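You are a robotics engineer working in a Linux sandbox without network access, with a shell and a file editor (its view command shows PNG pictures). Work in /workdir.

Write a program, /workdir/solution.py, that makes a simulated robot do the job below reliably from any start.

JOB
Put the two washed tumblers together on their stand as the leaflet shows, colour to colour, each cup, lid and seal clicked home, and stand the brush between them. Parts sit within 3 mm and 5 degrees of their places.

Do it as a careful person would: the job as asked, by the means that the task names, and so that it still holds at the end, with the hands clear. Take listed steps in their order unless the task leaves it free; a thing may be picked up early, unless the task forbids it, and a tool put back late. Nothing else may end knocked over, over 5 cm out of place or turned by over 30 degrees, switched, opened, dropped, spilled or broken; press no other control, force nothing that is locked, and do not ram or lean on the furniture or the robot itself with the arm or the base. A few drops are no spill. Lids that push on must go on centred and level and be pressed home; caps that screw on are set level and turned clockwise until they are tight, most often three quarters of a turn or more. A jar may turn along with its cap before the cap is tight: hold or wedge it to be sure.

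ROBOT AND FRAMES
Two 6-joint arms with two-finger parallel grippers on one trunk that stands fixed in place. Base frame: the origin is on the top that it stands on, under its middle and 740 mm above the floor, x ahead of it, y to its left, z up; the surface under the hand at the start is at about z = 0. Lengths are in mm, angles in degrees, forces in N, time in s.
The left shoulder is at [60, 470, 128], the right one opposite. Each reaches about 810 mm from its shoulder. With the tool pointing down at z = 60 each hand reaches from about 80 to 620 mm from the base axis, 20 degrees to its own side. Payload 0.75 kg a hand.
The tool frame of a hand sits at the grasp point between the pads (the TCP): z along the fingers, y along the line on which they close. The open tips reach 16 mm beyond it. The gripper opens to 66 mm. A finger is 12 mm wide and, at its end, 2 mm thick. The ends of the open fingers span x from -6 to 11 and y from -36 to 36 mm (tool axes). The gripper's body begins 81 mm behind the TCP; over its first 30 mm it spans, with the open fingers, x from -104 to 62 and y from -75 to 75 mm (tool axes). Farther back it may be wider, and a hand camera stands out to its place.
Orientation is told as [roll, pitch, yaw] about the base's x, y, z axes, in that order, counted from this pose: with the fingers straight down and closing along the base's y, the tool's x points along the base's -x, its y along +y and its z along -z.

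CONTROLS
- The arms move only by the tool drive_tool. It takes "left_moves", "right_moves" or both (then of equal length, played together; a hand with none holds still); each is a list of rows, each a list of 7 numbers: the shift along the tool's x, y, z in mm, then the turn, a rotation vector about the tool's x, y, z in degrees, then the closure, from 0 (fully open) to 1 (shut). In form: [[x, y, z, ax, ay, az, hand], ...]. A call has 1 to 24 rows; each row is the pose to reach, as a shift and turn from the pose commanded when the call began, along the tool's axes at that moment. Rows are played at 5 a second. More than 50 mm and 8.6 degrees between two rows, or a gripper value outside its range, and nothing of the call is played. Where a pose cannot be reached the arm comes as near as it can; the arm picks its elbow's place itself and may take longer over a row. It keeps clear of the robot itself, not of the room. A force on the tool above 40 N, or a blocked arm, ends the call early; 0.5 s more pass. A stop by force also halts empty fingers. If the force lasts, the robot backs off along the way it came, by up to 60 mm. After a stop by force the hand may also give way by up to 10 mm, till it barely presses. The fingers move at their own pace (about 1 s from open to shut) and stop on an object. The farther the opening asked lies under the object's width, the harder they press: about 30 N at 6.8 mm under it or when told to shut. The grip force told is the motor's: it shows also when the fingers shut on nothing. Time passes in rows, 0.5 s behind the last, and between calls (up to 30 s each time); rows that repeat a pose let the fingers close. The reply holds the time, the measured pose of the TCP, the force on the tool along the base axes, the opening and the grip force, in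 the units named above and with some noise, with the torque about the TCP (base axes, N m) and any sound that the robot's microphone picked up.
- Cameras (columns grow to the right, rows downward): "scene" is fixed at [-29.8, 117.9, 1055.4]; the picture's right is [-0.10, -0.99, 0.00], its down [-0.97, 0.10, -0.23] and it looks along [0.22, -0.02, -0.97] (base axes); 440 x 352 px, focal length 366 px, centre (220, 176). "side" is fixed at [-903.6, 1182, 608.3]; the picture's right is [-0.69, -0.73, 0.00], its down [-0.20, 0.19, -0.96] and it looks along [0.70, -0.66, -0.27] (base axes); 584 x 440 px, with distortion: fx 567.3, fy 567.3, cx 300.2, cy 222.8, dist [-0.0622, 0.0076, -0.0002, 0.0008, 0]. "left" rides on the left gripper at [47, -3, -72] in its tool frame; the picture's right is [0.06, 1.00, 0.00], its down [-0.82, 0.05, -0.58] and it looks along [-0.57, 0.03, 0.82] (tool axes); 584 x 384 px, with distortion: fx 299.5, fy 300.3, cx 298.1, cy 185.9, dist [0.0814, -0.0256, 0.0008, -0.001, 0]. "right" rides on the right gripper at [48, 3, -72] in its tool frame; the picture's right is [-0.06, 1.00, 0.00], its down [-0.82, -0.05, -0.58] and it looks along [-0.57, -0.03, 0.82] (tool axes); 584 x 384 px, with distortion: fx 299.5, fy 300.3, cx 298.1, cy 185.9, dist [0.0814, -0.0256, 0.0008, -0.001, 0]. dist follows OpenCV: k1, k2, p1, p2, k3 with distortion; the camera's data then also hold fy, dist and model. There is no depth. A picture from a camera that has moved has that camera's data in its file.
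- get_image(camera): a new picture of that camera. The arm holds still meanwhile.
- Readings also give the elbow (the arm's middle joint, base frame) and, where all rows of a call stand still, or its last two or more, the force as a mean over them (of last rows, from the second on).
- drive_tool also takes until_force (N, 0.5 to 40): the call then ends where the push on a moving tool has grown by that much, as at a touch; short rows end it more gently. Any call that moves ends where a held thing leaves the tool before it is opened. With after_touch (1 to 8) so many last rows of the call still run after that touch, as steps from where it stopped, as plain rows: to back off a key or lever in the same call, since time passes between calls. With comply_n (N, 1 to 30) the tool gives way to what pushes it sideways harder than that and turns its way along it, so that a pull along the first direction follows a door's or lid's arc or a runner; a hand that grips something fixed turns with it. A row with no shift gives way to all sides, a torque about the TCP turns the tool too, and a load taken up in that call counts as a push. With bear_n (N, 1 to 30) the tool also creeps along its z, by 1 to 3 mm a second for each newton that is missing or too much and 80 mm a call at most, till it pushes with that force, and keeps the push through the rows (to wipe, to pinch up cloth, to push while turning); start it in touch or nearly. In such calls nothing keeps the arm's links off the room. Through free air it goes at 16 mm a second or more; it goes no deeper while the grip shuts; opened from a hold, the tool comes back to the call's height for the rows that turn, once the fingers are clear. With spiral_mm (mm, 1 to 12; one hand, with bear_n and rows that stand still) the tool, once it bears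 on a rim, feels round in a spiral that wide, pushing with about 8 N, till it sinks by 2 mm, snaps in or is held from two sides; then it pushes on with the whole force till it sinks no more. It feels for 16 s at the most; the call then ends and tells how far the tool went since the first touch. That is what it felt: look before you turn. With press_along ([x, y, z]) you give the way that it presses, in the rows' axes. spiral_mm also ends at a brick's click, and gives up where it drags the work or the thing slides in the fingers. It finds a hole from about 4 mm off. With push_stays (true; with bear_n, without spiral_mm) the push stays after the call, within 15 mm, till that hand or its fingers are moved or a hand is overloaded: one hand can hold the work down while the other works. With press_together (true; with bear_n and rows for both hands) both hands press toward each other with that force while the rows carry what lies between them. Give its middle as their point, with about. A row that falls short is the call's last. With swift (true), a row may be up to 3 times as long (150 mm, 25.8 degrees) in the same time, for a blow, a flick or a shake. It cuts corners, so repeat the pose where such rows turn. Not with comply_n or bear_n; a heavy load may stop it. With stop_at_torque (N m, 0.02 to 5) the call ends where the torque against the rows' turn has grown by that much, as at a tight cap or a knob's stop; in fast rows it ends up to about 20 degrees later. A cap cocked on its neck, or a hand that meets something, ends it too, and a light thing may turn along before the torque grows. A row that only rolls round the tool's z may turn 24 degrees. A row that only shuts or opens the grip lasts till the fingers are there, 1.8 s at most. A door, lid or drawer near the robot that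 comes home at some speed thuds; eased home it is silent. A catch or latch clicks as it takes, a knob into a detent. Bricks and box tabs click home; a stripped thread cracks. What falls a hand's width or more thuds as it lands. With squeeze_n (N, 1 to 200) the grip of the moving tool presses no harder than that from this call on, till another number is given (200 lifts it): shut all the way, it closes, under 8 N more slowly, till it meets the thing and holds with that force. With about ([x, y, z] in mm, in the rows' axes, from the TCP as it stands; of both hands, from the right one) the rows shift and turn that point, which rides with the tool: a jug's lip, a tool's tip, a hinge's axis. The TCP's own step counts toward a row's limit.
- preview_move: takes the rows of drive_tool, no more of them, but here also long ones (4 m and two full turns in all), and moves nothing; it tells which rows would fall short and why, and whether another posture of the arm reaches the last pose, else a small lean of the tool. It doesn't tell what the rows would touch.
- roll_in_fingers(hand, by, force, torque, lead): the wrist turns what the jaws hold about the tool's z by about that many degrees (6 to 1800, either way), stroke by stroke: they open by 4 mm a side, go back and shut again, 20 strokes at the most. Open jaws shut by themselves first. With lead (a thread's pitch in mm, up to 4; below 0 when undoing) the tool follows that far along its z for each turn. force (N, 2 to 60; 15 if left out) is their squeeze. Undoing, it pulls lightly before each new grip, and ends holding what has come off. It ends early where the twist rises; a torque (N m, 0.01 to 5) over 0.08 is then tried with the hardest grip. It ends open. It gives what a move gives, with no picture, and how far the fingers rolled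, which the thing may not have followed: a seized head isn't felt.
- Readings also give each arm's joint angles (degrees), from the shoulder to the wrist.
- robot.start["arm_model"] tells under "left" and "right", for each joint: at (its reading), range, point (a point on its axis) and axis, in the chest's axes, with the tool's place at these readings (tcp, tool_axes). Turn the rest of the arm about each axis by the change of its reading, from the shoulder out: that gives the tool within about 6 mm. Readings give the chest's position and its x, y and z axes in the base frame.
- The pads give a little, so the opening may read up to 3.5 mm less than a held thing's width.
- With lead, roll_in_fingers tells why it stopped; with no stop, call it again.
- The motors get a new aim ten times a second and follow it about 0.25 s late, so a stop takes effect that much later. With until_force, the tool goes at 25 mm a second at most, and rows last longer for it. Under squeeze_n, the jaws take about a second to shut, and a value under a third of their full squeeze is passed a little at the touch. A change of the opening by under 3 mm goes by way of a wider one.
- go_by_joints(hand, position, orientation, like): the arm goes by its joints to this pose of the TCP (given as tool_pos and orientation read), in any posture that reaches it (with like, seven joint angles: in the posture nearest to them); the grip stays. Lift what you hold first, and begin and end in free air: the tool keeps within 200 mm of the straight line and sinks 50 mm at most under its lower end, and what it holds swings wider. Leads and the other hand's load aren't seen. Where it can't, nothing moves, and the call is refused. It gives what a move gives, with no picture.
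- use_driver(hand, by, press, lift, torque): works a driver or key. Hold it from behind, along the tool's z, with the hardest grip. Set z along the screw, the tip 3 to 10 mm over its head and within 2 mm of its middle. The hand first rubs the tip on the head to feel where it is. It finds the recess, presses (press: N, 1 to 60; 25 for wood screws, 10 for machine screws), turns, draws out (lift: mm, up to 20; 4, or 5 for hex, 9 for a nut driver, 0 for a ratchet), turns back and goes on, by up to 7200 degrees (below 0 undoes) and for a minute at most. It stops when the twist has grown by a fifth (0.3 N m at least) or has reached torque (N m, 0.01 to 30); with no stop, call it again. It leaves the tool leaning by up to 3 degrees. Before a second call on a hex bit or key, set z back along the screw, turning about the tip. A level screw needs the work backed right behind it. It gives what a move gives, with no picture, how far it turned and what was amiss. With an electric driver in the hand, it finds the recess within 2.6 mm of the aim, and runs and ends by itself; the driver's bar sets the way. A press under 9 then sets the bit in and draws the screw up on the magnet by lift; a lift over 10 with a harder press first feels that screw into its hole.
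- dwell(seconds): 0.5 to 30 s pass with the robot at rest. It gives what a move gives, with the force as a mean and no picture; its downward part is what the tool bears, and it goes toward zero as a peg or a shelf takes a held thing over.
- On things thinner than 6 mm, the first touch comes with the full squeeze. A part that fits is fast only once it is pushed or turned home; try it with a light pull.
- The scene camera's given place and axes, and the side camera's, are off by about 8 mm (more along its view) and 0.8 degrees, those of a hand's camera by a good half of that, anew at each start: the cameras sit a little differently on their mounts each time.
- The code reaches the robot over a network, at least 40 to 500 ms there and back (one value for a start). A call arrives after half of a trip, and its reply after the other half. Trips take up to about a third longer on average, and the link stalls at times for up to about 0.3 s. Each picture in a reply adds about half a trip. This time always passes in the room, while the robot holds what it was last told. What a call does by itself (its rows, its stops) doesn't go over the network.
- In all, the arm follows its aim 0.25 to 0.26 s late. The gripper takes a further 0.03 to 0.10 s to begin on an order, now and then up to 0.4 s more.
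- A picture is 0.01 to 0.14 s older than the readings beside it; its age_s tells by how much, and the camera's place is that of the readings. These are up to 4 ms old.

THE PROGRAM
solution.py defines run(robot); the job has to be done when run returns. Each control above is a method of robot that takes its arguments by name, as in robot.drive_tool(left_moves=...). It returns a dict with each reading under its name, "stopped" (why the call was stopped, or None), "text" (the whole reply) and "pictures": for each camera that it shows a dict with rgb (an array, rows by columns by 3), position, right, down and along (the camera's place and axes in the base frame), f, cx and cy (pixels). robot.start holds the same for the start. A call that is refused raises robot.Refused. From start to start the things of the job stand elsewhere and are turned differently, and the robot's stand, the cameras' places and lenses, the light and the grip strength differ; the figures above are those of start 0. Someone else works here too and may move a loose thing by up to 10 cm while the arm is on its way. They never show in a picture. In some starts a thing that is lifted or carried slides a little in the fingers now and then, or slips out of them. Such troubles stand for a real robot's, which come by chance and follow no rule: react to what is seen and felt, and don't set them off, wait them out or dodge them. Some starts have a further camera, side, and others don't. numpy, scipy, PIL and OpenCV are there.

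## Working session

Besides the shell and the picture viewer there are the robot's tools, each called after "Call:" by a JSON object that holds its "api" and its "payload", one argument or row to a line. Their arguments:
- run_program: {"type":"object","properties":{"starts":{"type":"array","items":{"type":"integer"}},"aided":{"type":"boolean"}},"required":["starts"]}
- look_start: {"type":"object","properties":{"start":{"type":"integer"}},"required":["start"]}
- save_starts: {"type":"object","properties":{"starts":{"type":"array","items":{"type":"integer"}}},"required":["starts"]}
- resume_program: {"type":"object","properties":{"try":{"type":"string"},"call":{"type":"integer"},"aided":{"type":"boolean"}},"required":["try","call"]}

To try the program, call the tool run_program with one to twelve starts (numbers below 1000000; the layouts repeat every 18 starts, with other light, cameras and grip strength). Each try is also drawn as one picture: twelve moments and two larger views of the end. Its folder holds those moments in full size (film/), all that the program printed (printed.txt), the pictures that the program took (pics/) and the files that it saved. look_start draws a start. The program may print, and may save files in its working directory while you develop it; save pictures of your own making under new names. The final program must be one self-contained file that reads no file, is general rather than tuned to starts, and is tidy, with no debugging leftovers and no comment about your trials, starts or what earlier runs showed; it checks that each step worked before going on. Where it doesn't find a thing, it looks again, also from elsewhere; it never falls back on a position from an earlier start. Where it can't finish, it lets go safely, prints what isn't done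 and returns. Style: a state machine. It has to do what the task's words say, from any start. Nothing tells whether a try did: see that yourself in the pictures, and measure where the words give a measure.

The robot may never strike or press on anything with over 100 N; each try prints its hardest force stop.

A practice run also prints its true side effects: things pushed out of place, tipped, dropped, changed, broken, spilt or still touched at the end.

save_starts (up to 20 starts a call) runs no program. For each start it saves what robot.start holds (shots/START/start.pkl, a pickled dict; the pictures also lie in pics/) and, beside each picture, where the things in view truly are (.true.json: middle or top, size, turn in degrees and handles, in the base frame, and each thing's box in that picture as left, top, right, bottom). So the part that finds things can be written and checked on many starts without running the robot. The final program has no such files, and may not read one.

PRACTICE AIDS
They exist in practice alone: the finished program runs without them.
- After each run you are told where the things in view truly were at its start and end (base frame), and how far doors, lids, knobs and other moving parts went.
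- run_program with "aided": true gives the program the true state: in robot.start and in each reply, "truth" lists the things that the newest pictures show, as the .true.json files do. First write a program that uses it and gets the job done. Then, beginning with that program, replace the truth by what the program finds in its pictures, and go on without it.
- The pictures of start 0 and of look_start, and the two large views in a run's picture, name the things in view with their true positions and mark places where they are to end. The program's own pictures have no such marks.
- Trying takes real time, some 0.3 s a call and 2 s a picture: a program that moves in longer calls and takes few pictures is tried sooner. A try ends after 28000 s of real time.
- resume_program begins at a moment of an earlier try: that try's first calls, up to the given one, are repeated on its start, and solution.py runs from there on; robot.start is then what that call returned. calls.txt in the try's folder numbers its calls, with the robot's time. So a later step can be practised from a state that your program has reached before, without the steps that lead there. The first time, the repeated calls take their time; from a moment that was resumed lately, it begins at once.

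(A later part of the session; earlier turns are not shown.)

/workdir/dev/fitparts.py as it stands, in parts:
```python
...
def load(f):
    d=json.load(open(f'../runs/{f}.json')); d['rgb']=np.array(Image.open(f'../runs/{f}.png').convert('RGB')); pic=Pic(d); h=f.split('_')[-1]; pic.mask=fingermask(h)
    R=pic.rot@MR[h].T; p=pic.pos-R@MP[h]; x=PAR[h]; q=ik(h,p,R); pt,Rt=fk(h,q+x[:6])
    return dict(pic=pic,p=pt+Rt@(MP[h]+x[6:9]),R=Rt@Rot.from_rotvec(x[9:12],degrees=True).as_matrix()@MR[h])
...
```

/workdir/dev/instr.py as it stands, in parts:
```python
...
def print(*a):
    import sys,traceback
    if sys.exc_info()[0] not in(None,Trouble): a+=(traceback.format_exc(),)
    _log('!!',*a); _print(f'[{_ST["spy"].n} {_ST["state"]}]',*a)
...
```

```bash
cd /workdir && cat dev/measure.py dev/lastpics.py; python3 dev/measure.py <<'E'
240 282 -56 83 | 281 -112 | 282 -112 | 295 -2 | 294 -1 | 252 -52
258 282 -56 83 | 281 -114 | 282 -114 | 294 -2 | 295 -2 | 252 -53
224 377 -157 -172 | 433 -143 | 433 -142 | 321 -159 | 322 -158 | 382 -187
225 364 -80 -76 | 345 -26 | 346 -26 | 372 -135 | 373 -134 | 395 -73
226 309 -110 36 | 268 -148 | 268 -149 | 359 -82 | 359 -82 | 292 -84
227 390 -56 69 | 376 -109 | 376 -109 | 415 -5 | 415 -6 | 360 -44
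228 297 -75 3 | 241 -85 | 242 -85 | 354 -78 | 354 -78 | 295 -44
229 314 -93 -97 | 315 -36 | 316 -36 | 301 -147 | 302 -147 | 345 -97
230 405 -29 119 | 438 -76 | 438 -75 | 383 24 | 384 25 | 378 -43
231 341 -138 60 | 318 -190 | 319 -191 | 373 -92 | 374 -93 | 314 -122
232 277 -12 141 | 324 -42 | 325 -42 | 237 28 | 238 28 | 258 -37
233 362 -6 -2 | 305 -10 | 306 -8 | 417 -14 | 418 -14 | 363 26
E
python3 dev/lastpics.py runs/040_start*
```

```text
"""offsets from the places, from lines 'start sx sy yaw | tcup | tstraw | ocup | ostraw | brush' on stdin"""
import sys,numpy as np
for line in sys.stdin:
    if not line.strip(): continue
    v=[float(x) for x in line.replace('|',' ').split()]
    a=np.radians(v[3]); R=np.array([[np.cos(a),-np.sin(a)],[np.sin(a),np.cos(a)]])
    P=np.array(v[4:]).reshape(5,2); at=np.array([(-56,-5.9)]*2+[(56,-5.9)]*2+[(0,31.4)])
    e=(P-v[1:3])@R-at
    print(int(v[0]),'  '.join(f'{n} {np.hypot(*x):.1f}' for n,x in zip(('teal','t-straw','orange','o-straw','brush'),e)),' max %.1f'%np.hypot(*e.T).max())
"""sheet of the last hand pictures of runs -> /tmp/m.png"""
import sys,glob,cv2,numpy as np
tiles=[]
for run in sys.argv[1:]:
    for p in sorted(glob.glob(run+'/pics/*.png')+glob.glob(run+'/pics/*.jpg'))[-2:]:
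        im=cv2.imread(p)[::-1,::-1][:, 92:492].copy()
        cv2.putText(im,run[-3:]+' '+p.split('/')[-1][:-4],(4,376),0,.55,(0,255,255),1,cv2.LINE_AA); tiles.append(im)
while len(tiles)%4: tiles.append(tiles[0]*0)
cv2.imwrite('/tmp/m.png',np.vstack([np.hstack(tiles[i:i+4]) for i in range(0,len(tiles),4)]))
240 teal 0.3  t-straw 1.0  orange 0.9  o-straw 0.7  brush 1.2  max 1.2
258 teal 1.7  t-straw 2.0  orange 1.1  o-straw 0.9  brush 1.4  max 2.0
224 teal 1.4  t-straw 1.9  orange 0.3  o-straw 1.6  brush 1.3  max 1.9
225 teal 1.1  t-straw 1.7  orange 0.8  o-straw 2.1  brush 0.8  max 2.1
226 teal 0.9  t-straw 1.6  orange 1.2  o-straw 1.2  brush 1.6  max 1.6
227 teal 1.5  t-straw 1.5  orange 1.0  o-straw 0.6  brush 1.0  max 1.5
228 teal 1.2  t-straw 1.3  orange 0.8  o-straw 0.8  brush 0.5  max 1.3
229 teal 0.7  t-straw 1.2  orange 0.9  o-straw 1.1  brush 0.2  max 1.2
230 teal 1.1  t-straw 0.7  orange 1.2  o-straw 2.4  brush 1.3  max 2.4
231 teal 0.6  t-straw 1.8  orange 1.2  o-straw 0.6  brush 0.4  max 1.8
232 teal 0.7  t-straw 1.0  orange 0.3  o-straw 0.8  brush 1.0  max 1.0
233 teal 0.8  t-straw 1.9  orange 0.8  o-straw 0.3  brush 0.6  max 1.9
```

View /tmp/m.png

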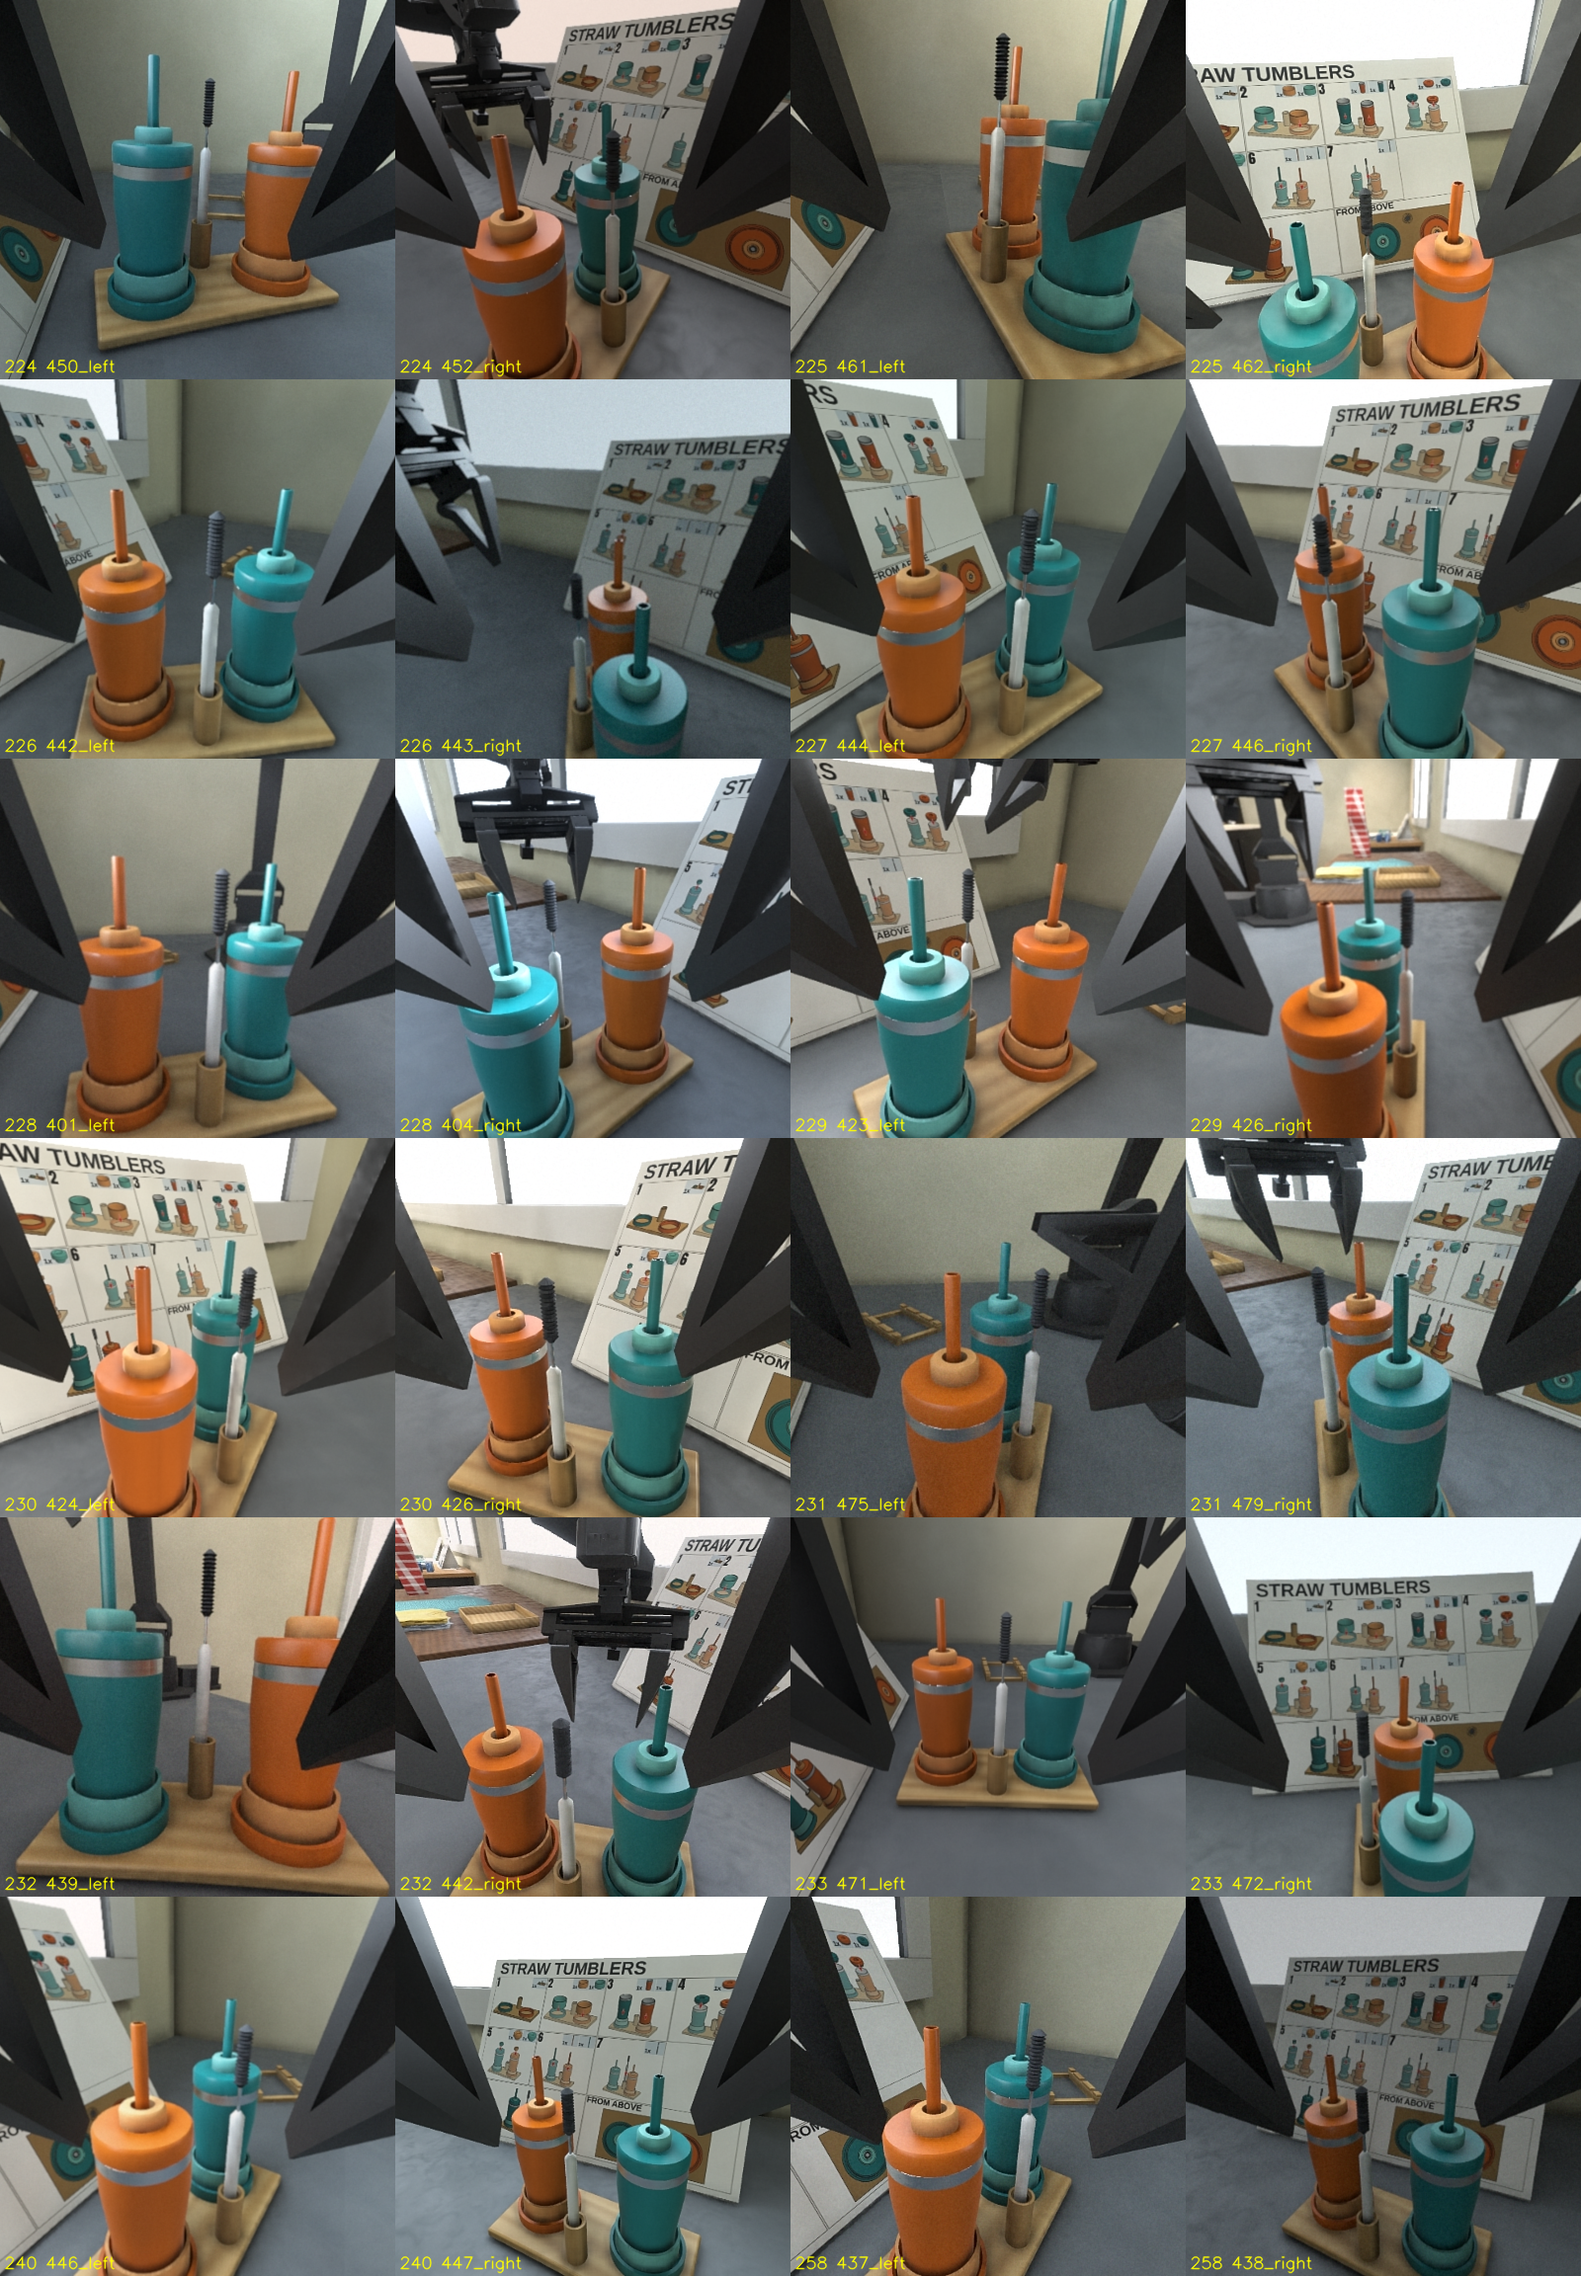

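Call:
{"api": "run_program", "payload": {
  "starts": [234,235,236,237,238,239,241,242,243,244,245,246]
}}

```text
start 234: the program ran to its end; ended at 735 s after 419 calls; force stops 0; side effects: none; picture: runs/041_start234/film.png
truly, at the start (base frame, mm): tumbler stand middle [353.0, 73.0, 29.0], turned -50.0 degrees; teal silicone boot middle [298.0, -89.0, 15.0], turned -76.0 degrees; teal straw middle [210.0, -365.0, 18.0], turned -122.0 degrees; orange silicone boot middle [132.0, 203.0, 15.0], turned -135.0 degrees; orange straw middle [257.0, -291.0, 18.0], turned -122.0 degrees; straw brush middle [250.0, -338.0, 19.0], turned -122.0 degrees; teal tumbler middle [428.0, 236.0, 53.0], turned -112.0 degrees; teal tumbler lid middle [247.0, 300.0, 11.0], turned -123.0 degrees; teal straw seal middle [336.0, 431.0, 10.0], turned -68.0 degrees; orange tumbler middle [494.0, 338.0, 53.0], turned 115.0 degrees; orange tumbler lid middle [430.0, -142.0, 11.0], turned -68.0 degrees; orange straw seal middle [354.0, -186.0, 10.0], turned -101.0 degrees; straw rest middle [233.0, -328.0, 10.0], turned -122.0 degrees
truly, at the end (base frame, mm): tumbler stand middle [353.0, 73.0, 29.0], turned -50.0 degrees; teal silicone boot middle [312.0, 113.0, 27.0], turned -63.0 degrees; teal straw middle [312.0, 114.0, 106.0], turned -15.0 degrees; orange silicone boot middle [383.0, 27.0, 27.0], turned -124.0 degrees; orange straw middle [383.0, 27.0, 106.0], turned 14.0 degrees; straw brush middle [376.0, 94.0, 99.0], turned -66.0 degrees; teal tumbler middle [312.0, 113.0, 69.0], turned -135.0 degrees; teal tumbler lid middle [312.0, 113.0, 123.0], turned -135.0 degrees; teal straw seal middle [312.0, 113.0, 136.0], turned -116.0 degrees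; orange tumbler middle [383.0, 27.0, 69.0], turned 64.0 degrees; orange tumbler lid middle [383.0, 27.0, 123.0], turned -47.0 degrees; orange straw seal middle [383.0, 27.0, 136.0], turned -110.0 degrees; straw rest middle [232.0, -329.0, 10.0], turned -123.0 degrees
All parts are in their places.

start 235: the program ran to its end; ended at 731 s after 427 calls; force stops 0; side effects: none; picture: runs/041_start235/film.png
truly, at the start (base frame, mm): tumbler stand middle [316.0, 58.0, 29.0], turned -94.0 degrees; teal silicone boot middle [131.0, -65.0, 15.0], turned 16.0 degrees; teal straw middle [270.0, -390.0, 18.0], turned -72.0 degrees; orange silicone boot middle [434.0, -24.0, 15.0], turned -132.0 degrees; orange straw middle [242.0, -306.0, 18.0], turned -72.0 degrees; straw brush middle [274.0, -341.0, 19.0], turned -72.0 degrees; teal tumbler middle [438.0, 196.0, 53.0], turned -122.0 degrees; teal tumbler lid middle [176.0, 207.0, 11.0], turned -137.0 degrees; teal straw seal middle [358.0, 336.0, 10.0], turned 15.0 degrees; orange tumbler middle [459.0, 291.0, 53.0], turned -91.0 degrees; orange tumbler lid middle [408.0, -189.0, 11.0], turned 67.0 degrees; orange straw seal middle [346.0, -102.0, 10.0], turned -141.0 degrees; leaflet middle [613.0, 54.0, 133.0], turned -91.0 degrees; straw rest middle [256.0, -348.0, 10.0], turned -72.0 degrees
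truly, at the end (base frame, mm): tumbler stand middle [316.0, 58.0, 29.0], turned -94.0 degrees; teal silicone boot middle [314.0, 114.0, 27.0], turned 51.0 degrees; teal straw middle [315.0, 114.0, 106.0], turned -31.0 degrees; orange silicone boot middle [306.0, 2.0, 27.0], turned -126.0 degrees; orange straw middle [306.0, 2.0, 106.0], turned 15.0 degrees; straw brush middle [346.0, 57.0, 99.0], turned 11.0 degrees; teal tumbler middle [314.0, 114.0, 69.0], turned -118.0 degrees; teal tumbler lid middle [314.0, 114.0, 123.0], turned -116.0 degrees; teal straw seal middle [314.0, 114.0, 136.0], turned -7.0 degrees; orange tumbler middle [306.0, 2.0, 69.0], turned -134.0 degrees; orange tumbler lid middle [306.0, 2.0, 123.0], turned 83.0 degrees; orange straw seal middle [306.0, 2.0, 136.0], turned -147.0 degrees; straw rest middle [256.0, -347.0, 10.0], turned -72.0 degrees
All parts are in their places.

start 236: the program ran to its end; ended at 795 s after 425 calls; force stops 0; side effects: none; picture: runs/041_start236/film.png
truly, at the start (base frame, mm): tumbler stand middle [341.0, -94.0, 29.0], turned -83.0 degrees; teal silicone boot middle [175.0, -191.0, 15.0], turned 94.0 degrees; teal straw middle [350.0, -470.0, 18.0], turned -69.0 degrees; orange silicone boot middle [473.0, -90.0, 15.0], turned 58.0 degrees; orange straw middle [318.0, -388.0, 18.0], turned -69.0 degrees; straw brush middle [351.0, -421.0, 19.0], turned -69.0 degrees; teal tumbler middle [464.0, 44.0, 53.0], turned -105.0 degrees; teal tumbler lid middle [162.0, 142.0, 11.0], turned 127.0 degrees; teal straw seal middle [483.0, 251.0, 10.0], turned -101.0 degrees; orange tumbler middle [334.0, 124.0, 53.0], turned -77.0 degrees; orange tumbler lid middle [400.0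, -266.0, 11.0], turned -86.0 degrees; orange straw seal middle [282.0, -256.0, 10.0], turned -47.0 degrees; leaflet middle [624.0, -70.0, 133.0], turned -90.0 degrees; straw rest middle [334.0, -429.0, 10.0], turned -69.0 degrees
truly, at the end (base frame, mm): tumbler stand middle [341.0, -94.0, 29.0], turned -83.0 degrees; teal silicone boot middle [329.0, -40.0, 27.0], turned 110.0 degrees; teal straw middle [328.0, -39.0, 106.0], turned -89.0 degrees; orange silicone boot middle [343.0, -150.0, 27.0], turned 74.0 degrees; orange straw middle [342.0, -149.0, 106.0], turned -74.0 degrees; straw brush middle [371.0, -91.0, 99.0], turned 32.0 degrees; teal tumbler middle [329.0, -40.0, 69.0], turned -111.0 degrees; teal tumbler lid middle [329.0, -40.0, 123.0], turned 113.0 degrees; teal straw seal middle [329.0, -40.0, 136.0], turned -135.0 degrees; orange tumbler middle [343.0, -150.0, 69.0], turned -100.0 degrees; orange tumbler lid middle [343.0, -150.0, 123.0], turned -77.0 degrees; orange straw seal middle [343.0, -150.0, 136.0], turned -13.0 degrees; straw rest middle [333.0, -429.0, 10.0], turned -69.0 degrees
All parts are in their places.

start 237: the program ran to its end; ended at 746 s after 463 calls; force stops 0; side effects: none; picture: runs/041_start237/film.png
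truly, at the start (base frame, mm): tumbler stand middle [366.0, -106.0, 29.0], turned -90.0 degrees; teal silicone boot middle [474.0, -108.0, 15.0], turned -2.0 degrees; teal straw middle [360.0, -507.0, 18.0], turned -78.0 degrees; orange silicone boot middle [270.0, 22.0, 15.0], turned -95.0 degrees; orange straw middle [341.0, -421.0, 18.0], turned -78.0 degrees; straw brush middle [369.0, -459.0, 19.0], turned -78.0 degrees; teal tumbler middle [453.0, 48.0, 53.0], turned -78.0 degrees; teal tumbler lid middle [229.0, 192.0, 11.0], turned -86.0 degrees; teal straw seal middle [355.0, 295.0, 10.0], turned -100.0 degrees; orange tumbler middle [479.0, 160.0, 53.0], turned 64.0 degrees; orange tumbler lid middle [443.0, -304.0, 11.0], turned -102.0 degrees; orange straw seal middle [285.0, -304.0, 10.0], turned -99.0 degrees; leaflet middle [627.0, -139.0, 133.0], turned -89.0 degrees; straw rest middle [351.0, -464.0, 10.0], turned -78.0 degrees
truly, at the end (base frame, mm): tumbler stand middle [366.0, -106.0, 29.0], turned -90.0 degrees; teal silicone boot middle [361.0, -50.0, 27.0], turned -69.0 degrees; teal straw middle [360.0, -50.0, 106.0], turned 15.0 degrees; orange silicone boot middle [360.0, -161.0, 27.0], turned -113.0 degrees; orange straw middle [360.0, -160.0, 106.0], turned -89.0 degrees; straw brush middle [397.0, -106.0, 99.0], turned 8.0 degrees; teal tumbler middle [361.0, -50.0, 69.0], turned -91.0 degrees; teal tumbler lid middle [361.0, -50.0, 123.0], turned -87.0 degrees; teal straw seal middle [361.0, -50.0, 136.0], turned -137.0 degrees; orange tumbler middle [360.0, -161.0, 69.0], turned -11.0 degrees; orange tumbler lid middle [360.0, -161.0, 123.0], turned -77.0 degrees; orange straw seal middle [360.0, -161.0, 136.0], turned -81.0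 degrees; straw rest middle [350.0, -463.0, 10.0], turned -78.0 degrees
carry (teal straw): stopped in row 21 (right hand): the held thing left the tool; the commanded pose is now the measured one
aim (brush): it has swung in the fingers
All parts are in their places.

start 238: the program ran to its end; ended at 655 s after 427 calls; force stops 0; side effects: none; picture: runs/041_start238/film.png
truly, at the start (base frame, mm): tumbler stand middle [312.0, -128.0, 29.0], turned -24.0 degrees; teal silicone boot middle [125.0, -285.0, 15.0], turned 172.0 degrees; teal straw middle [315.0, -511.0, 18.0], turned -52.0 degrees; orange silicone boot middle [121.0, -192.0, 15.0], turned -33.0 degrees; orange straw middle [262.0, -441.0, 18.0], turned -52.0 degrees; straw brush middle [303.0, -464.0, 19.0], turned -52.0 degrees; teal tumbler middle [335.0, 38.0, 53.0], turned -85.0 degrees; teal tumbler lid middle [215.0, 151.0, 11.0], turned 11.0 degrees; teal straw seal middle [231.0, 287.0, 10.0], turned -108.0 degrees; orange tumbler middle [376.0, 184.0, 53.0], turned -70.0 degrees; orange tumbler lid middle [385.0, -328.0, 11.0], turned -94.0 degrees; orange straw seal middle [262.0, -335.0, 10.0], turned -97.0 degrees; leaflet middle [558.0, -109.0, 133.0], turned -93.0 degrees; straw rest middle [288.0, -476.0, 10.0], turned -52.0 degrees
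truly, at the end (base frame, mm): tumbler stand middle [312.0, -128.0, 29.0], turned -24.0 degrees; teal silicone boot middle [258.0, -112.0, 27.0], turned 146.0 degrees; teal straw middle [258.0, -112.0, 106.0], turned -74.0 degrees; orange silicone boot middle [360.0, -156.0, 27.0], turned -15.0 degrees; orange straw middle [361.0, -155.0, 106.0], turned 15.0 degrees; straw brush middle [324.0, -100.0, 99.0], turned -155.0 degrees; teal tumbler middle [258.0, -112.0, 69.0], turned -82.0 degrees; teal tumbler lid middle [258.0, -112.0, 123.0], turned 10.0 degrees; teal straw seal middle [258.0, -112.0, 136.0], turned -34.0 degrees; orange tumbler middle [360.0, -156.0, 69.0], turned -135.0 degrees; orange tumbler lid middle [360.0, -156.0, 123.0], turned -14.0 degrees; orange straw seal middle [360.0, -156.0, 136.0], turned -76.0 degrees; straw rest middle [288.0, -476.0, 10.0], turned -52.0 degrees
approach (teal lid): it is not where it was
All parts are in their places.

start 239: the program ran to its end; ended at 225 s after 120 calls; force stops 0; side effects: none; picture: runs/041_start239/film.png
truly, at the start (base frame, mm): tumbler stand middle [352.0, -117.0, 29.0], turned 0.0 degrees; teal silicone boot middle [166.0, 22.0, 15.0], turned 12.0 degrees; teal straw middle [294.0, -454.0, 18.0], turned -120.0 degrees; orange silicone boot middle [200.0, 247.0, 15.0], turned -120.0 degrees; orange straw middle [338.0, -378.0, 18.0], turned -120.0 degrees; straw brush middle [333.0, -424.0, 19.0], turned -120.0 degrees; teal tumbler middle [309.0, 9.0, 53.0], turned -108.0 degrees; teal tumbler lid middle [393.0, 102.0, 11.0], turned 115.0 degrees; teal straw seal middle [304.0, 140.0, 10.0], turned 73.0 degrees; orange tumbler middle [495.0, 209.0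, 53.0], turned -62.0 degrees; orange tumbler lid middle [413.0, -270.0, 11.0], turned -88.0 degrees; orange straw seal middle [270.0, -269.0, 10.0], turned -82.0 degrees; leaflet middle [587.0, -75.0, 133.0], turned -90.0 degrees; straw rest middle [316.0, -416.0, 10.0], turned -120.0 degrees
truly, at the end (base frame, mm): tumbler stand middle [352.0, -117.0, 29.0], turned 0.0 degrees; teal silicone boot middle [295.0, -122.0, 27.0], turned -3.0 degrees; teal straw middle [295.0, -453.0, 18.0], turned -120.0 degrees; orange silicone boot middle [171.0, 9.0, 15.0], turned -142.0 degrees; orange straw middle [338.0, -377.0, 18.0], turned -120.0 degrees; straw brush middle [353.0, -86.0, 99.0], turned -5.0 degrees; teal tumbler middle [309.0, 9.0, 53.0], turned -108.0 degrees; teal tumbler lid middle [393.0, 102.0, 11.0], turned 115.0 degrees; teal straw seal middle [304.0, 140.0, 10.0], turned 73.0 degrees; orange tumbler middle [495.0, 209.0, 53.0], turned -62.0 degrees; orange tumbler lid middle [413.0, -270.0, 11.0], turned -88.0 degrees; orange straw seal middle [270.0, -269.0, 10.0], turned -82.0 degrees; straw rest middle [316.0, -415.0, 10.0], turned -120.0 degrees
approach (orange boot): no clear way for the right hand
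approach (orange boot): no clear way for the right hand
approach (orange boot): no clear way for the right hand
approach (orange boot): no clear way for the right hand
approach (orange boot): no clear way for the right hand
approach (orange boot): no clear way for the right hand
approach (orange boot): no clear way for the right hand
approach (orange boot): no clear way for the right hand
approach (orange boot): no clear way for the right hand
approach (orange boot): no clear way for the right hand
approach (orange boot): no clear way for the right hand
approach (orange boot): no clear way for the right hand
approach (orange boot): no clear way for the right hand
approach (orange boot): no clear way for the right hand
approach (orange boot): no clear way for the right hand
approach (teal cup): no clear way for the right hand
approach (teal cup): no clear way for the right hand
approach (teal cup): no clear way for the right hand
approach (teal cup): no clear way for the right hand
approach (teal cup): no clear way for the right hand
approach (teal cup): no clear way for the right hand
approach (teal cup): no clear way for the right hand
approach (teal cup): no clear way for the right hand
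approach (teal cup): no clear way for the right hand
approach (teal cup): no clear way for the right hand
approach (teal cup): no clear way for the right hand
approach (teal cup): no clear way for the right hand
approach (teal cup): no clear way for the right hand
approach (teal cup): no clear way for the right hand
approach (teal cup): no clear way for the right hand
approach (teal cup): no clear way for the right hand
Not done: orange boot, teal cup, orange cup, teal lid, orange lid, teal seal, orange seal, teal straw, orange straw

start 241: the program ran to its end; ended at 863 s after 510 calls; force stops 0; side effects: none; picture: runs/041_start241/film.png
truly, at the start (base frame, mm): tumbler stand middle [298.0, -117.0, 29.0], turned -93.0 degrees; teal silicone boot middle [148.0, -237.0, 15.0], turned 152.0 degrees; teal straw middle [332.0, -521.0, 18.0], turned -97.0 degrees; orange silicone boot middle [446.0, 235.0, 15.0], turned 136.0 degrees; orange straw middle [343.0, -433.0, 18.0], turned -97.0 degrees; straw brush middle [356.0, -478.0, 19.0], turned -97.0 degrees; teal tumbler middle [283.0, 70.0, 53.0], turned -86.0 degrees; teal tumbler lid middle [180.0, 50.0, 11.0], turned -116.0 degrees; teal straw seal middle [290.0, 229.0, 10.0], turned 38.0 degrees; orange tumbler middle [485.0, 120.0, 53.0], turned -87.0 degrees; orange tumbler lid middle [373.0, -330.0, 11.0], turned -98.0 degrees; orange straw seal middle [402.0, -246.0, 10.0], turned -81.0 degrees; leaflet middle [540.0, -148.0, 133.0], turned -92.0 degrees; straw rest middle [337.0, -477.0, 10.0], turned -97.0 degrees
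truly, at the end (base frame, mm): tumbler stand middle [298.0, -117.0, 29.0], turned -93.0 degrees; teal silicone boot middle [295.0, -61.0, 27.0], turned 147.0 degrees; teal straw middle [294.0, -61.0, 106.0], turned -89.0 degrees; orange silicone boot middle [289.0, -173.0, 27.0], turned 58.0 degrees; orange straw middle [289.0, -173.0, 106.0], turned 30.0 degrees; straw brush middle [329.0, -119.0, 99.0], turned 12.0 degrees; teal tumbler middle [295.0, -61.0, 69.0], turned -94.0 degrees; teal tumbler lid middle [295.0, -61.0, 123.0], turned -130.0 degrees; teal straw seal middle [295.0, -61.0, 136.0], turned 8.0 degrees; orange tumbler middle [289.0, -173.0, 69.0], turned -99.0 degrees; orange tumbler lid middle [289.0, -173.0, 123.0], turned -88.0 degrees; orange straw seal middle [289.0, -173.0, 136.0], turned 155.0 degrees; straw rest middle [337.0, -476.0, 10.0], turned -97.0 degrees; leaflet middle [540.0, -148.0, 133.0], turned -92.0 degrees
approach (teal boot): it is not where it was
All parts are in their places.

start 242: the program ran to its end; ended at 730 s after 459 calls; force stops 0; side effects: none; picture: runs/041_start242/film.png
truly, at the start (base frame, mm): tumbler stand middle [377.0, -157.0, 29.0], turned -172.0 degrees; teal silicone boot middle [150.0, -266.0, 15.0], turned 137.0 degrees; teal straw middle [272.0, -455.0, 18.0], turned -104.0 degrees; orange silicone boot middle [62.0, 127.0, 15.0], turned -26.0 degrees; orange straw middle [294.0, -370.0, 18.0], turned -104.0 degrees; straw brush middle [301.0, -416.0, 19.0], turned -104.0 degrees; teal tumbler middle [449.0, 34.0, 53.0], turned -104.0 degrees; teal tumbler lid middle [285.0, 169.0, 11.0], turned -49.0 degrees; teal straw seal middle [321.0, 284.0, 10.0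], turned -110.0 degrees; orange tumbler middle [402.0, 137.0, 53.0], turned -31.0 degrees; orange tumbler lid middle [439.0, -284.0, 11.0], turned -103.0 degrees; orange straw seal middle [347.0, -266.0, 10.0], turned -56.0 degrees; leaflet middle [607.0, -104.0, 133.0], turned -87.0 degrees; straw rest middle [283.0, -413.0, 10.0], turned -104.0 degrees
truly, at the end (base frame, mm): tumbler stand middle [377.0, -157.0, 29.0], turned -172.0 degrees; teal silicone boot middle [433.0, -143.0, 27.0], turned 138.0 degrees; teal straw middle [433.0, -142.0, 106.0], turned -105.0 degrees; orange silicone boot middle [322.0, -159.0, 27.0], turned -139.0 degrees; orange straw middle [321.0, -159.0, 106.0], turned -59.0 degrees; straw brush middle [383.0, -188.0, 99.0], turned -19.0 degrees; teal tumbler middle [433.0, -143.0, 69.0], turned -103.0 degrees; teal tumbler lid middle [433.0, -143.0, 123.0], turned -66.0 degrees; teal straw seal middle [433.0, -143.0, 136.0], turned 163.0 degrees; orange tumbler middle [322.0, -159.0, 69.0], turned -97.0 degrees; orange tumbler lid middle [322.0, -159.0, 123.0], turned -98.0 degrees; orange straw seal middle [322.0, -159.0, 136.0], turned 32.0 degrees; straw rest middle [282.0, -415.0, 10.0], turned -104.0 degrees
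All parts are in their places.

start 243: the program ran to its end; ended at 606 s after 429 calls; force stops 0; side effects: none; picture: runs/041_start243/film.png
truly, at the start (base frame, mm): tumbler stand middle [363.0, -80.0, 29.0], turned -76.0 degrees; teal silicone boot middle [428.0, -518.0, 15.0], turned 137.0 degrees; teal straw middle [324.0, -442.0, 18.0], turned -81.0 degrees; orange silicone boot middle [177.0, -24.0, 15.0], turned -64.0 degrees; orange straw middle [311.0, -355.0, 18.0], turned -81.0 degrees; straw brush middle [336.0, -395.0, 19.0], turned -81.0 degrees; teal tumbler middle [445.0, 148.0, 53.0], turned -7.0 degrees; teal tumbler lid middle [253.0, 187.0, 11.0], turned 73.0 degrees; teal straw seal middle [360.0, 279.0, 10.0], turned -89.0 degrees; orange tumbler middle [458.0, 234.0, 53.0], turned -77.0 degrees; orange tumbler lid middle [455.0, -284.0, 11.0], turned -131.0 degrees; orange straw seal middle [361.0, -247.0, 10.0], turned -53.0 degrees; leaflet middle [611.0, -59.0, 133.0], turned -90.0 degrees; straw rest middle [318.0, -399.0, 10.0], turned -81.0 degrees
truly, at the end (base frame, mm): tumbler stand middle [364.0, -80.0, 29.0], turned -76.0 degrees; teal silicone boot middle [344.0, -26.0, 27.0], turned 172.0 degrees; teal straw middle [344.0, -25.0, 106.0], turned -90.0 degrees; orange silicone boot middle [371.0, -137.0, 27.0], turned -99.0 degrees; orange straw middle [372.0, -136.0, 106.0], turned -74.0 degrees; straw brush middle [395.0, -72.0, 99.0], turned -93.0 degrees; teal tumbler middle [344.0, -26.0, 69.0], turned -7.0 degrees; teal tumbler lid middle [344.0, -26.0, 123.0], turned 69.0 degrees; teal straw seal middle [344.0, -26.0, 136.0], turned -120.0 degrees; orange tumbler middle [371.0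, -137.0, 69.0], turned -156.0 degrees; orange tumbler lid middle [371.0, -137.0, 123.0], turned -138.0 degrees; orange straw seal middle [371.0, -137.0, 136.0], turned -46.0 degrees; straw rest middle [317.0, -400.0, 10.0], turned -81.0 degrees
All parts are in their places.

start 244: the program ran to its end; ended at 576 s after 403 calls; force stops 0; side effects: none; picture: runs/041_start244/film.png
truly, at the start (base frame, mm): tumbler stand middle [309.0, -110.0, 29.0], turned 36.0 degrees; teal silicone boot middle [148.0, -319.0, 15.0], turned 32.0 degrees; teal straw middle [345.0, -491.0, 18.0], turned -97.0 degrees; orange silicone boot middle [117.0, -147.0, 15.0], turned -133.0 degrees; orange straw middle [356.0, -403.0, 18.0], turned -97.0 degrees; straw brush middle [369.0, -448.0, 19.0], turned -97.0 degrees; teal tumbler middle [352.0, 47.0, 53.0], turned -110.0 degrees; teal tumbler lid middle [144.0, 159.0, 11.0], turned 152.0 degrees; teal straw seal middle [248.0, 232.0, 10.0], turned 147.0 degrees; orange tumbler middle [418.0, 186.0, 53.0], turned 167.0 degrees; orange tumbler lid middle [384.0, -272.0, 11.0], turned -71.0 degrees; orange straw seal middle [251.0, -321.0, 10.0], turned -145.0 degrees; leaflet middle [565.0, -122.0, 133.0], turned -92.0 degrees; straw rest middle [350.0, -447.0, 10.0], turned -97.0 degrees
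truly, at the end (base frame, mm): tumbler stand middle [309.0, -110.0, 29.0], turned 36.0 degrees; teal silicone boot middle [267.0, -148.0, 27.0], turned 29.0 degrees; teal straw middle [268.0, -149.0, 106.0], turned -16.0 degrees; orange silicone boot middle [358.0, -81.0, 27.0], turned -172.0 degrees; orange straw middle [358.0, -82.0, 106.0], turned 29.0 degrees; straw brush middle [292.0, -85.0, 99.0], turned -112.0 degrees; teal tumbler middle [267.0, -148.0, 69.0], turned -107.0 degrees; teal tumbler lid middle [267.0, -148.0, 123.0], turned 137.0 degrees; teal straw seal middle [267.0, -148.0, 136.0], turned -156.0 degrees; orange tumbler middle [358.0, -81.0, 69.0], turned 141.0 degrees; orange tumbler lid middle [358.0, -81.0, 123.0], turned -55.0 degrees; orange straw seal middle [358.0, -81.0, 136.0], turned -125.0 degrees; straw rest middle [350.0, -447.0, 10.0], turned -97.0 degrees
All parts are in their places.

start 245: the program ran to its end; ended at 662 s after 442 calls; force stops 0; side effects: none; picture: runs/041_start245/film.png
truly, at the start (base frame, mm): tumbler stand middle [390.0, -56.0, 29.0], turned 69.0 degrees; teal silicone boot middle [219.0, -62.0, 15.0], turned -12.0 degrees; teal straw middle [271.0, -447.0, 18.0], turned -92.0 degrees; orange silicone boot middle [235.0, -155.0, 15.0], turned 100.0 degrees; orange straw middle [274.0, -359.0, 18.0], turned -92.0 degrees; straw brush middle [291.0, -403.0, 19.0], turned -92.0 degrees; teal tumbler middle [351.0, 133.0, 53.0], turned -88.0 degrees; teal tumbler lid middle [204.0, 129.0, 11.0], turned -86.0 degrees; teal straw seal middle [256.0, 231.0, 10.0], turned -128.0 degrees; orange tumbler middle [465.0, 226.0, 53.0], turned 156.0 degrees; orange tumbler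 lid middle [427.0, -231.0, 11.0], turned -111.0 degrees; orange straw seal middle [323.0, -271.0, 10.0], turned -84.0 degrees; leaflet middle [595.0, -59.0, 133.0], turned -92.0 degrees; straw rest middle [272.0, -403.0, 10.0], turned -92.0 degrees
truly, at the end (base frame, mm): tumbler stand middle [390.0, -56.0, 29.0], turned 69.0 degrees; teal silicone boot middle [376.0, -110.0, 27.0], turned -6.0 degrees; teal straw middle [376.0, -110.0, 106.0], turned -90.0 degrees; orange silicone boot middle [416.0, -6.0, 27.0], turned 83.0 degrees; orange straw middle [415.0, -6.0, 106.0], turned -59.0 degrees; straw brush middle [362.0, -46.0, 99.0], turned -110.0 degrees; teal tumbler middle [376.0, -110.0, 69.0], turned -110.0 degrees; teal tumbler lid middle [376.0, -110.0, 123.0], turned -122.0 degrees; teal straw seal middle [376.0, -110.0, 136.0], turned 130.0 degrees; orange tumbler middle [416.0, -6.0, 69.0], turned 128.0 degrees; orange tumbler lid middle [416.0, -6.0, 123.0], turned -107.0 degrees; orange straw seal middle [416.0, -6.0, 136.0], turned -75.0 degrees; straw rest middle [272.0, -403.0, 10.0], turned -92.0 degrees
grasp (teal cup): the right hand does not come to rest at its goal
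grasp (teal cup): the right hand does not come to rest at its goal
All parts are in their places.

start 246: the program ran to its end; ended at 709 s after 411 calls; force stops 0; side effects: none; picture: runs/041_start246/film.png
truly, at the start (base frame, mm): tumbler stand middle [297.0, -75.0, 29.0], turned 3.0 degrees; teal silicone boot middle [191.0, -247.0, 15.0], turned 58.0 degrees; teal straw middle [322.0, -542.0, 18.0], turned -64.0 degrees; orange silicone boot middle [223.0, 310.0, 15.0], turned 26.0 degrees; orange straw middle [284.0, -463.0, 18.0], turned -64.0 degrees; straw brush middle [320.0, -493.0, 19.0], turned -64.0 degrees; teal tumbler middle [348.0, 44.0, 53.0], turned -107.0 degrees; teal tumbler lid middle [217.0, 96.0, 11.0], turned 50.0 degrees; teal straw seal middle [335.0, 126.0, 10.0], turned 166.0 degrees; orange tumbler middle [445.0, 137.0, 53.0], turned -68.0 degrees; orange tumbler lid middle [413.0, -241.0, 11.0], turned -64.0 degrees; orange straw seal middle [325.0, -337.0, 10.0], turned -36.0 degrees; leaflet middle [571.0, -154.0, 133.0], turned -91.0 degrees
truly, at the end (base frame, mm): tumbler stand middle [297.0, -75.0, 29.0], turned 3.0 degrees; teal silicone boot middle [242.0, -85.0, 27.0], turned 68.0 degrees; teal straw middle [242.0, -85.0, 106.0], turned -74.0 degrees; orange silicone boot middle [353.0, -78.0, 27.0], turned 17.0 degrees; orange straw middle [352.0, -77.0, 106.0], turned 30.0 degrees; straw brush middle [296.0, -44.0, 99.0], turned -135.0 degrees; teal tumbler middle [242.0, -85.0, 69.0], turned -110.0 degrees; teal tumbler lid middle [242.0, -85.0, 123.0], turned 37.0 degrees; teal straw seal middle [242.0, -85.0, 136.0], turned 147.0 degrees; orange tumbler middle [353.0, -78.0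, 69.0], turned -95.0 degrees; orange tumbler lid middle [353.0, -78.0, 123.0], turned -83.0 degrees; orange straw seal middle [353.0, -78.0, 136.0], turned -14.0 degrees; straw rest middle [302.0, -502.0, 10.0], turned -64.0 degrees
All parts are in their places.
```

```bash
cd /workdir
sed -n 1,140p runs/041_start239/calls.txt | paste - - - - - ; for f in runs/041_start239/pics/*.json; do python3 -c "
import json,sys;d=json.load(open('$f'));print('$f'[-16:],d['position'],d['along'])"; done | tail -32; ls runs/041_start239/film
```

```text
1 1.5 s go_by_joints	2 4.6 s drive_tool	3 4.7 s get_image	4 6.5 s drive_tool	5 6.6 s get_image
6 8.6 s drive_tool	7 8.7 s get_image	8 10.7 s drive_tool	9 10.8 s get_image	10 11.6 s go_by_joints
11 14.8 s drive_tool	12 14.9 s get_image	13 16.7 s drive_tool	14 16.8 s get_image	15 18.8 s drive_tool
16 19.0 s get_image	17 21.0 s drive_tool	18 21.1 s get_image	19 49.5 s drive_tool	20 49.6 s get_image
21 51.1 s drive_tool	22 52.3 s drive_tool	23 54.0 s drive_tool	24 55.4 s drive_tool	25 58.6 s drive_tool
26 64.1 s drive_tool	27 64.2 s get_image	28 64.7 s get_image	29 66.2 s drive_tool	30 66.2 s get_image
31 66.7 s get_image	32 68.0 s drive_tool	33 68.8 s drive_tool	34 69.6 s drive_tool	35 70.4 s drive_tool
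36 71.2 s drive_tool	37 71.9 s drive_tool	38 72.7 s drive_tool	39 73.5 s drive_tool	40 74.2 s drive_tool
41 75.0 s drive_tool	42 76.0 s drive_tool	43 76.8 s drive_tool	44 77.6 s drive_tool	45 78.5 s drive_tool
46 79.3 s drive_tool	47 80.3 s drive_tool	48 81.5 s drive_tool	49 82.8 s drive_tool	50 82.9 s get_image
51 83.3 s get_image	52 90.8 s drive_tool	53 90.9 s get_image	54 92.3 s drive_tool	55 93.3 s drive_tool
56 94.5 s drive_tool	57 96.2 s drive_tool	58 97.6 s drive_tool	59 101.7 s drive_tool	60 104.1 s drive_tool
61 110.2 s drive_tool	62 110.2 s get_image	63 110.6 s get_image	64 111.9 s drive_tool	65 111.9 s get_image
66 112.2 s get_image	67 113.7 s drive_tool	68 115.0 s drive_tool	69 116.2 s drive_tool	70 117.2 s drive_tool
71 118.0 s drive_tool	72 118.9 s drive_tool	73 120.1 s drive_tool	74 121.5 s drive_tool	75 121.5 s get_image
76 121.8 s get_image	77 153.3 s drive_tool	78 158.8 s drive_tool	79 161.4 s drive_tool	80 161.4 s get_image
81 162.9 s drive_tool	82 164.1 s drive_tool	83 165.5 s drive_tool	84 167.1 s drive_tool	85 172.8 s drive_tool
86 175.0 s drive_tool	87 179.2 s drive_tool	88 179.2 s get_image	89 179.7 s get_image	90 181.0 s drive_tool
91 185.9 s drive_tool	92 185.9 s get_image	93 186.5 s get_image	94 187.8 s drive_tool	95 188.8 s drive_tool
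96 189.9 s drive_tool	97 190.9 s drive_tool	98 191.9 s drive_tool	99 192.9 s drive_tool	100 193.9 s drive_tool
101 194.8 s drive_tool	102 194.9 s get_image	103 196.8 s drive_tool	104 197.8 s drive_tool	105 198.6 s drive_tool
106 199.3 s drive_tool	107 200.1 s drive_tool	108 201.3 s drive_tool	109 202.9 s drive_tool	110 202.9 s get_image
111 203.4 s get_image	112 209.0 s drive_tool	113 209.1 s get_image	114 212.2 s drive_tool	115 212.2 s get_image
116 215.3 s drive_tool	117 216.8 s drive_tool	118 216.9 s get_image	119 221.2 s drive_tool	120 225.3 s drive_tool
cs/006_left.json [209.4, 277.5, 327.7] [0.31, -0.3395, -0.8881]
cs/008_left.json [238.0, 372.7, 331.8] [0.3184, -0.1288, -0.9392]
cs/010_left.json [261.9, 469.9, 331.1] [0.3463, 0.0327, -0.9376]
s/014_right.json [128.2, -253.4, 329.0] [0.1576, 0.3565, -0.9209]
s/017_right.json [206.5, -276.2, 326.9] [0.3058, 0.34, -0.8893]
s/019_right.json [237.3, -373.4, 330.6] [0.3222, 0.133, -0.9373]
s/021_right.json [261.3, -468.7, 331.0] [0.3438, -0.0355, -0.9384]
s/024_right.json [146.7, -31.3, 127.7] [0.2503, 0.6482, -0.7191]
cs/033_left.json [446.3, 68.8, 179.8] [-0.4986, -0.7573, -0.4218]
s/034_right.json [264.5, -170.7, 132.1] [0.4064, 0.5615, -0.7208]
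cs/036_left.json [446.3, 68.7, 179.6] [-0.4988, -0.7573, -0.4216]
s/037_right.json [261.9, -170.9, 126.6] [0.4114, 0.5655, -0.7148]
cs/059_left.json [446.2, 68.3, 178.1] [-0.5005, -0.7567, -0.4205]
s/060_right.json [262.8, -168.3, 141.2] [0.4101, 0.5651, -0.716]
cs/063_left.json [174.4, 281.7, 140.0] [0.2859, -0.5346, -0.7953]
s/075_right.json [286.9, -212.8, 153.5] [-0.365, 0.8206, -0.4397]
cs/076_left.json [160.1, 49.5, 116.7] [0.0618, -0.5974, -0.7995]
s/078_right.json [286.7, -212.9, 153.0] [-0.3652, 0.8204, -0.4399]
cs/079_left.json [161.6, 44.3, 111.0] [0.0634, -0.6094, -0.7903]
s/089_right.json [286.0, -213.4, 151.5] [-0.3674, 0.8188, -0.4411]
cs/090_left.json [160.7, 47.5, 136.7] [0.0625, -0.5941, -0.802]
s/096_right.json [409.1, -460.3, 145.8] [-0.0539, -0.0716, -0.996]
cs/105_left.json [152.5, -12.3, 269.0] [0.8191, -0.3008, -0.4886]
s/106_right.json [369.8, -175.1, 241.2] [-0.2089, 0.9774, -0.0299]
cs/110_left.json [398.7, 154.6, 215.3] [-0.1213, -0.9029, -0.4126]
s/111_right.json [368.0, -174.0, 233.0] [-0.2015, 0.979, -0.0317]
cs/120_left.json [399.0, 154.9, 213.3] [-0.1213, -0.9027, -0.4128]
cs/129_left.json [399.1, 154.8, 212.4] [-0.1211, -0.9024, -0.4135]
s/130_right.json [365.9, -172.5, 224.3] [-0.1749, 0.9843, -0.0229]
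cs/133_left.json [162.2, -19.4, 278.8] [0.8526, -0.3122, -0.4191]
cs/135_left.json [247.2, 74.8, 189.0] [0.4848, -0.8426, -0.2348]
s/138_right.json [356.5, -314.9, 224.6] [0.0438, 0.8962, -0.4414]
00_0s.png
01_12s.png
02_50s.png
03_64s.png
04_75s.png
05_91s.png
06_102s.png
07_116s.png
08_161s.png
09_186s.png
10_209s.png
11_225s.png
```

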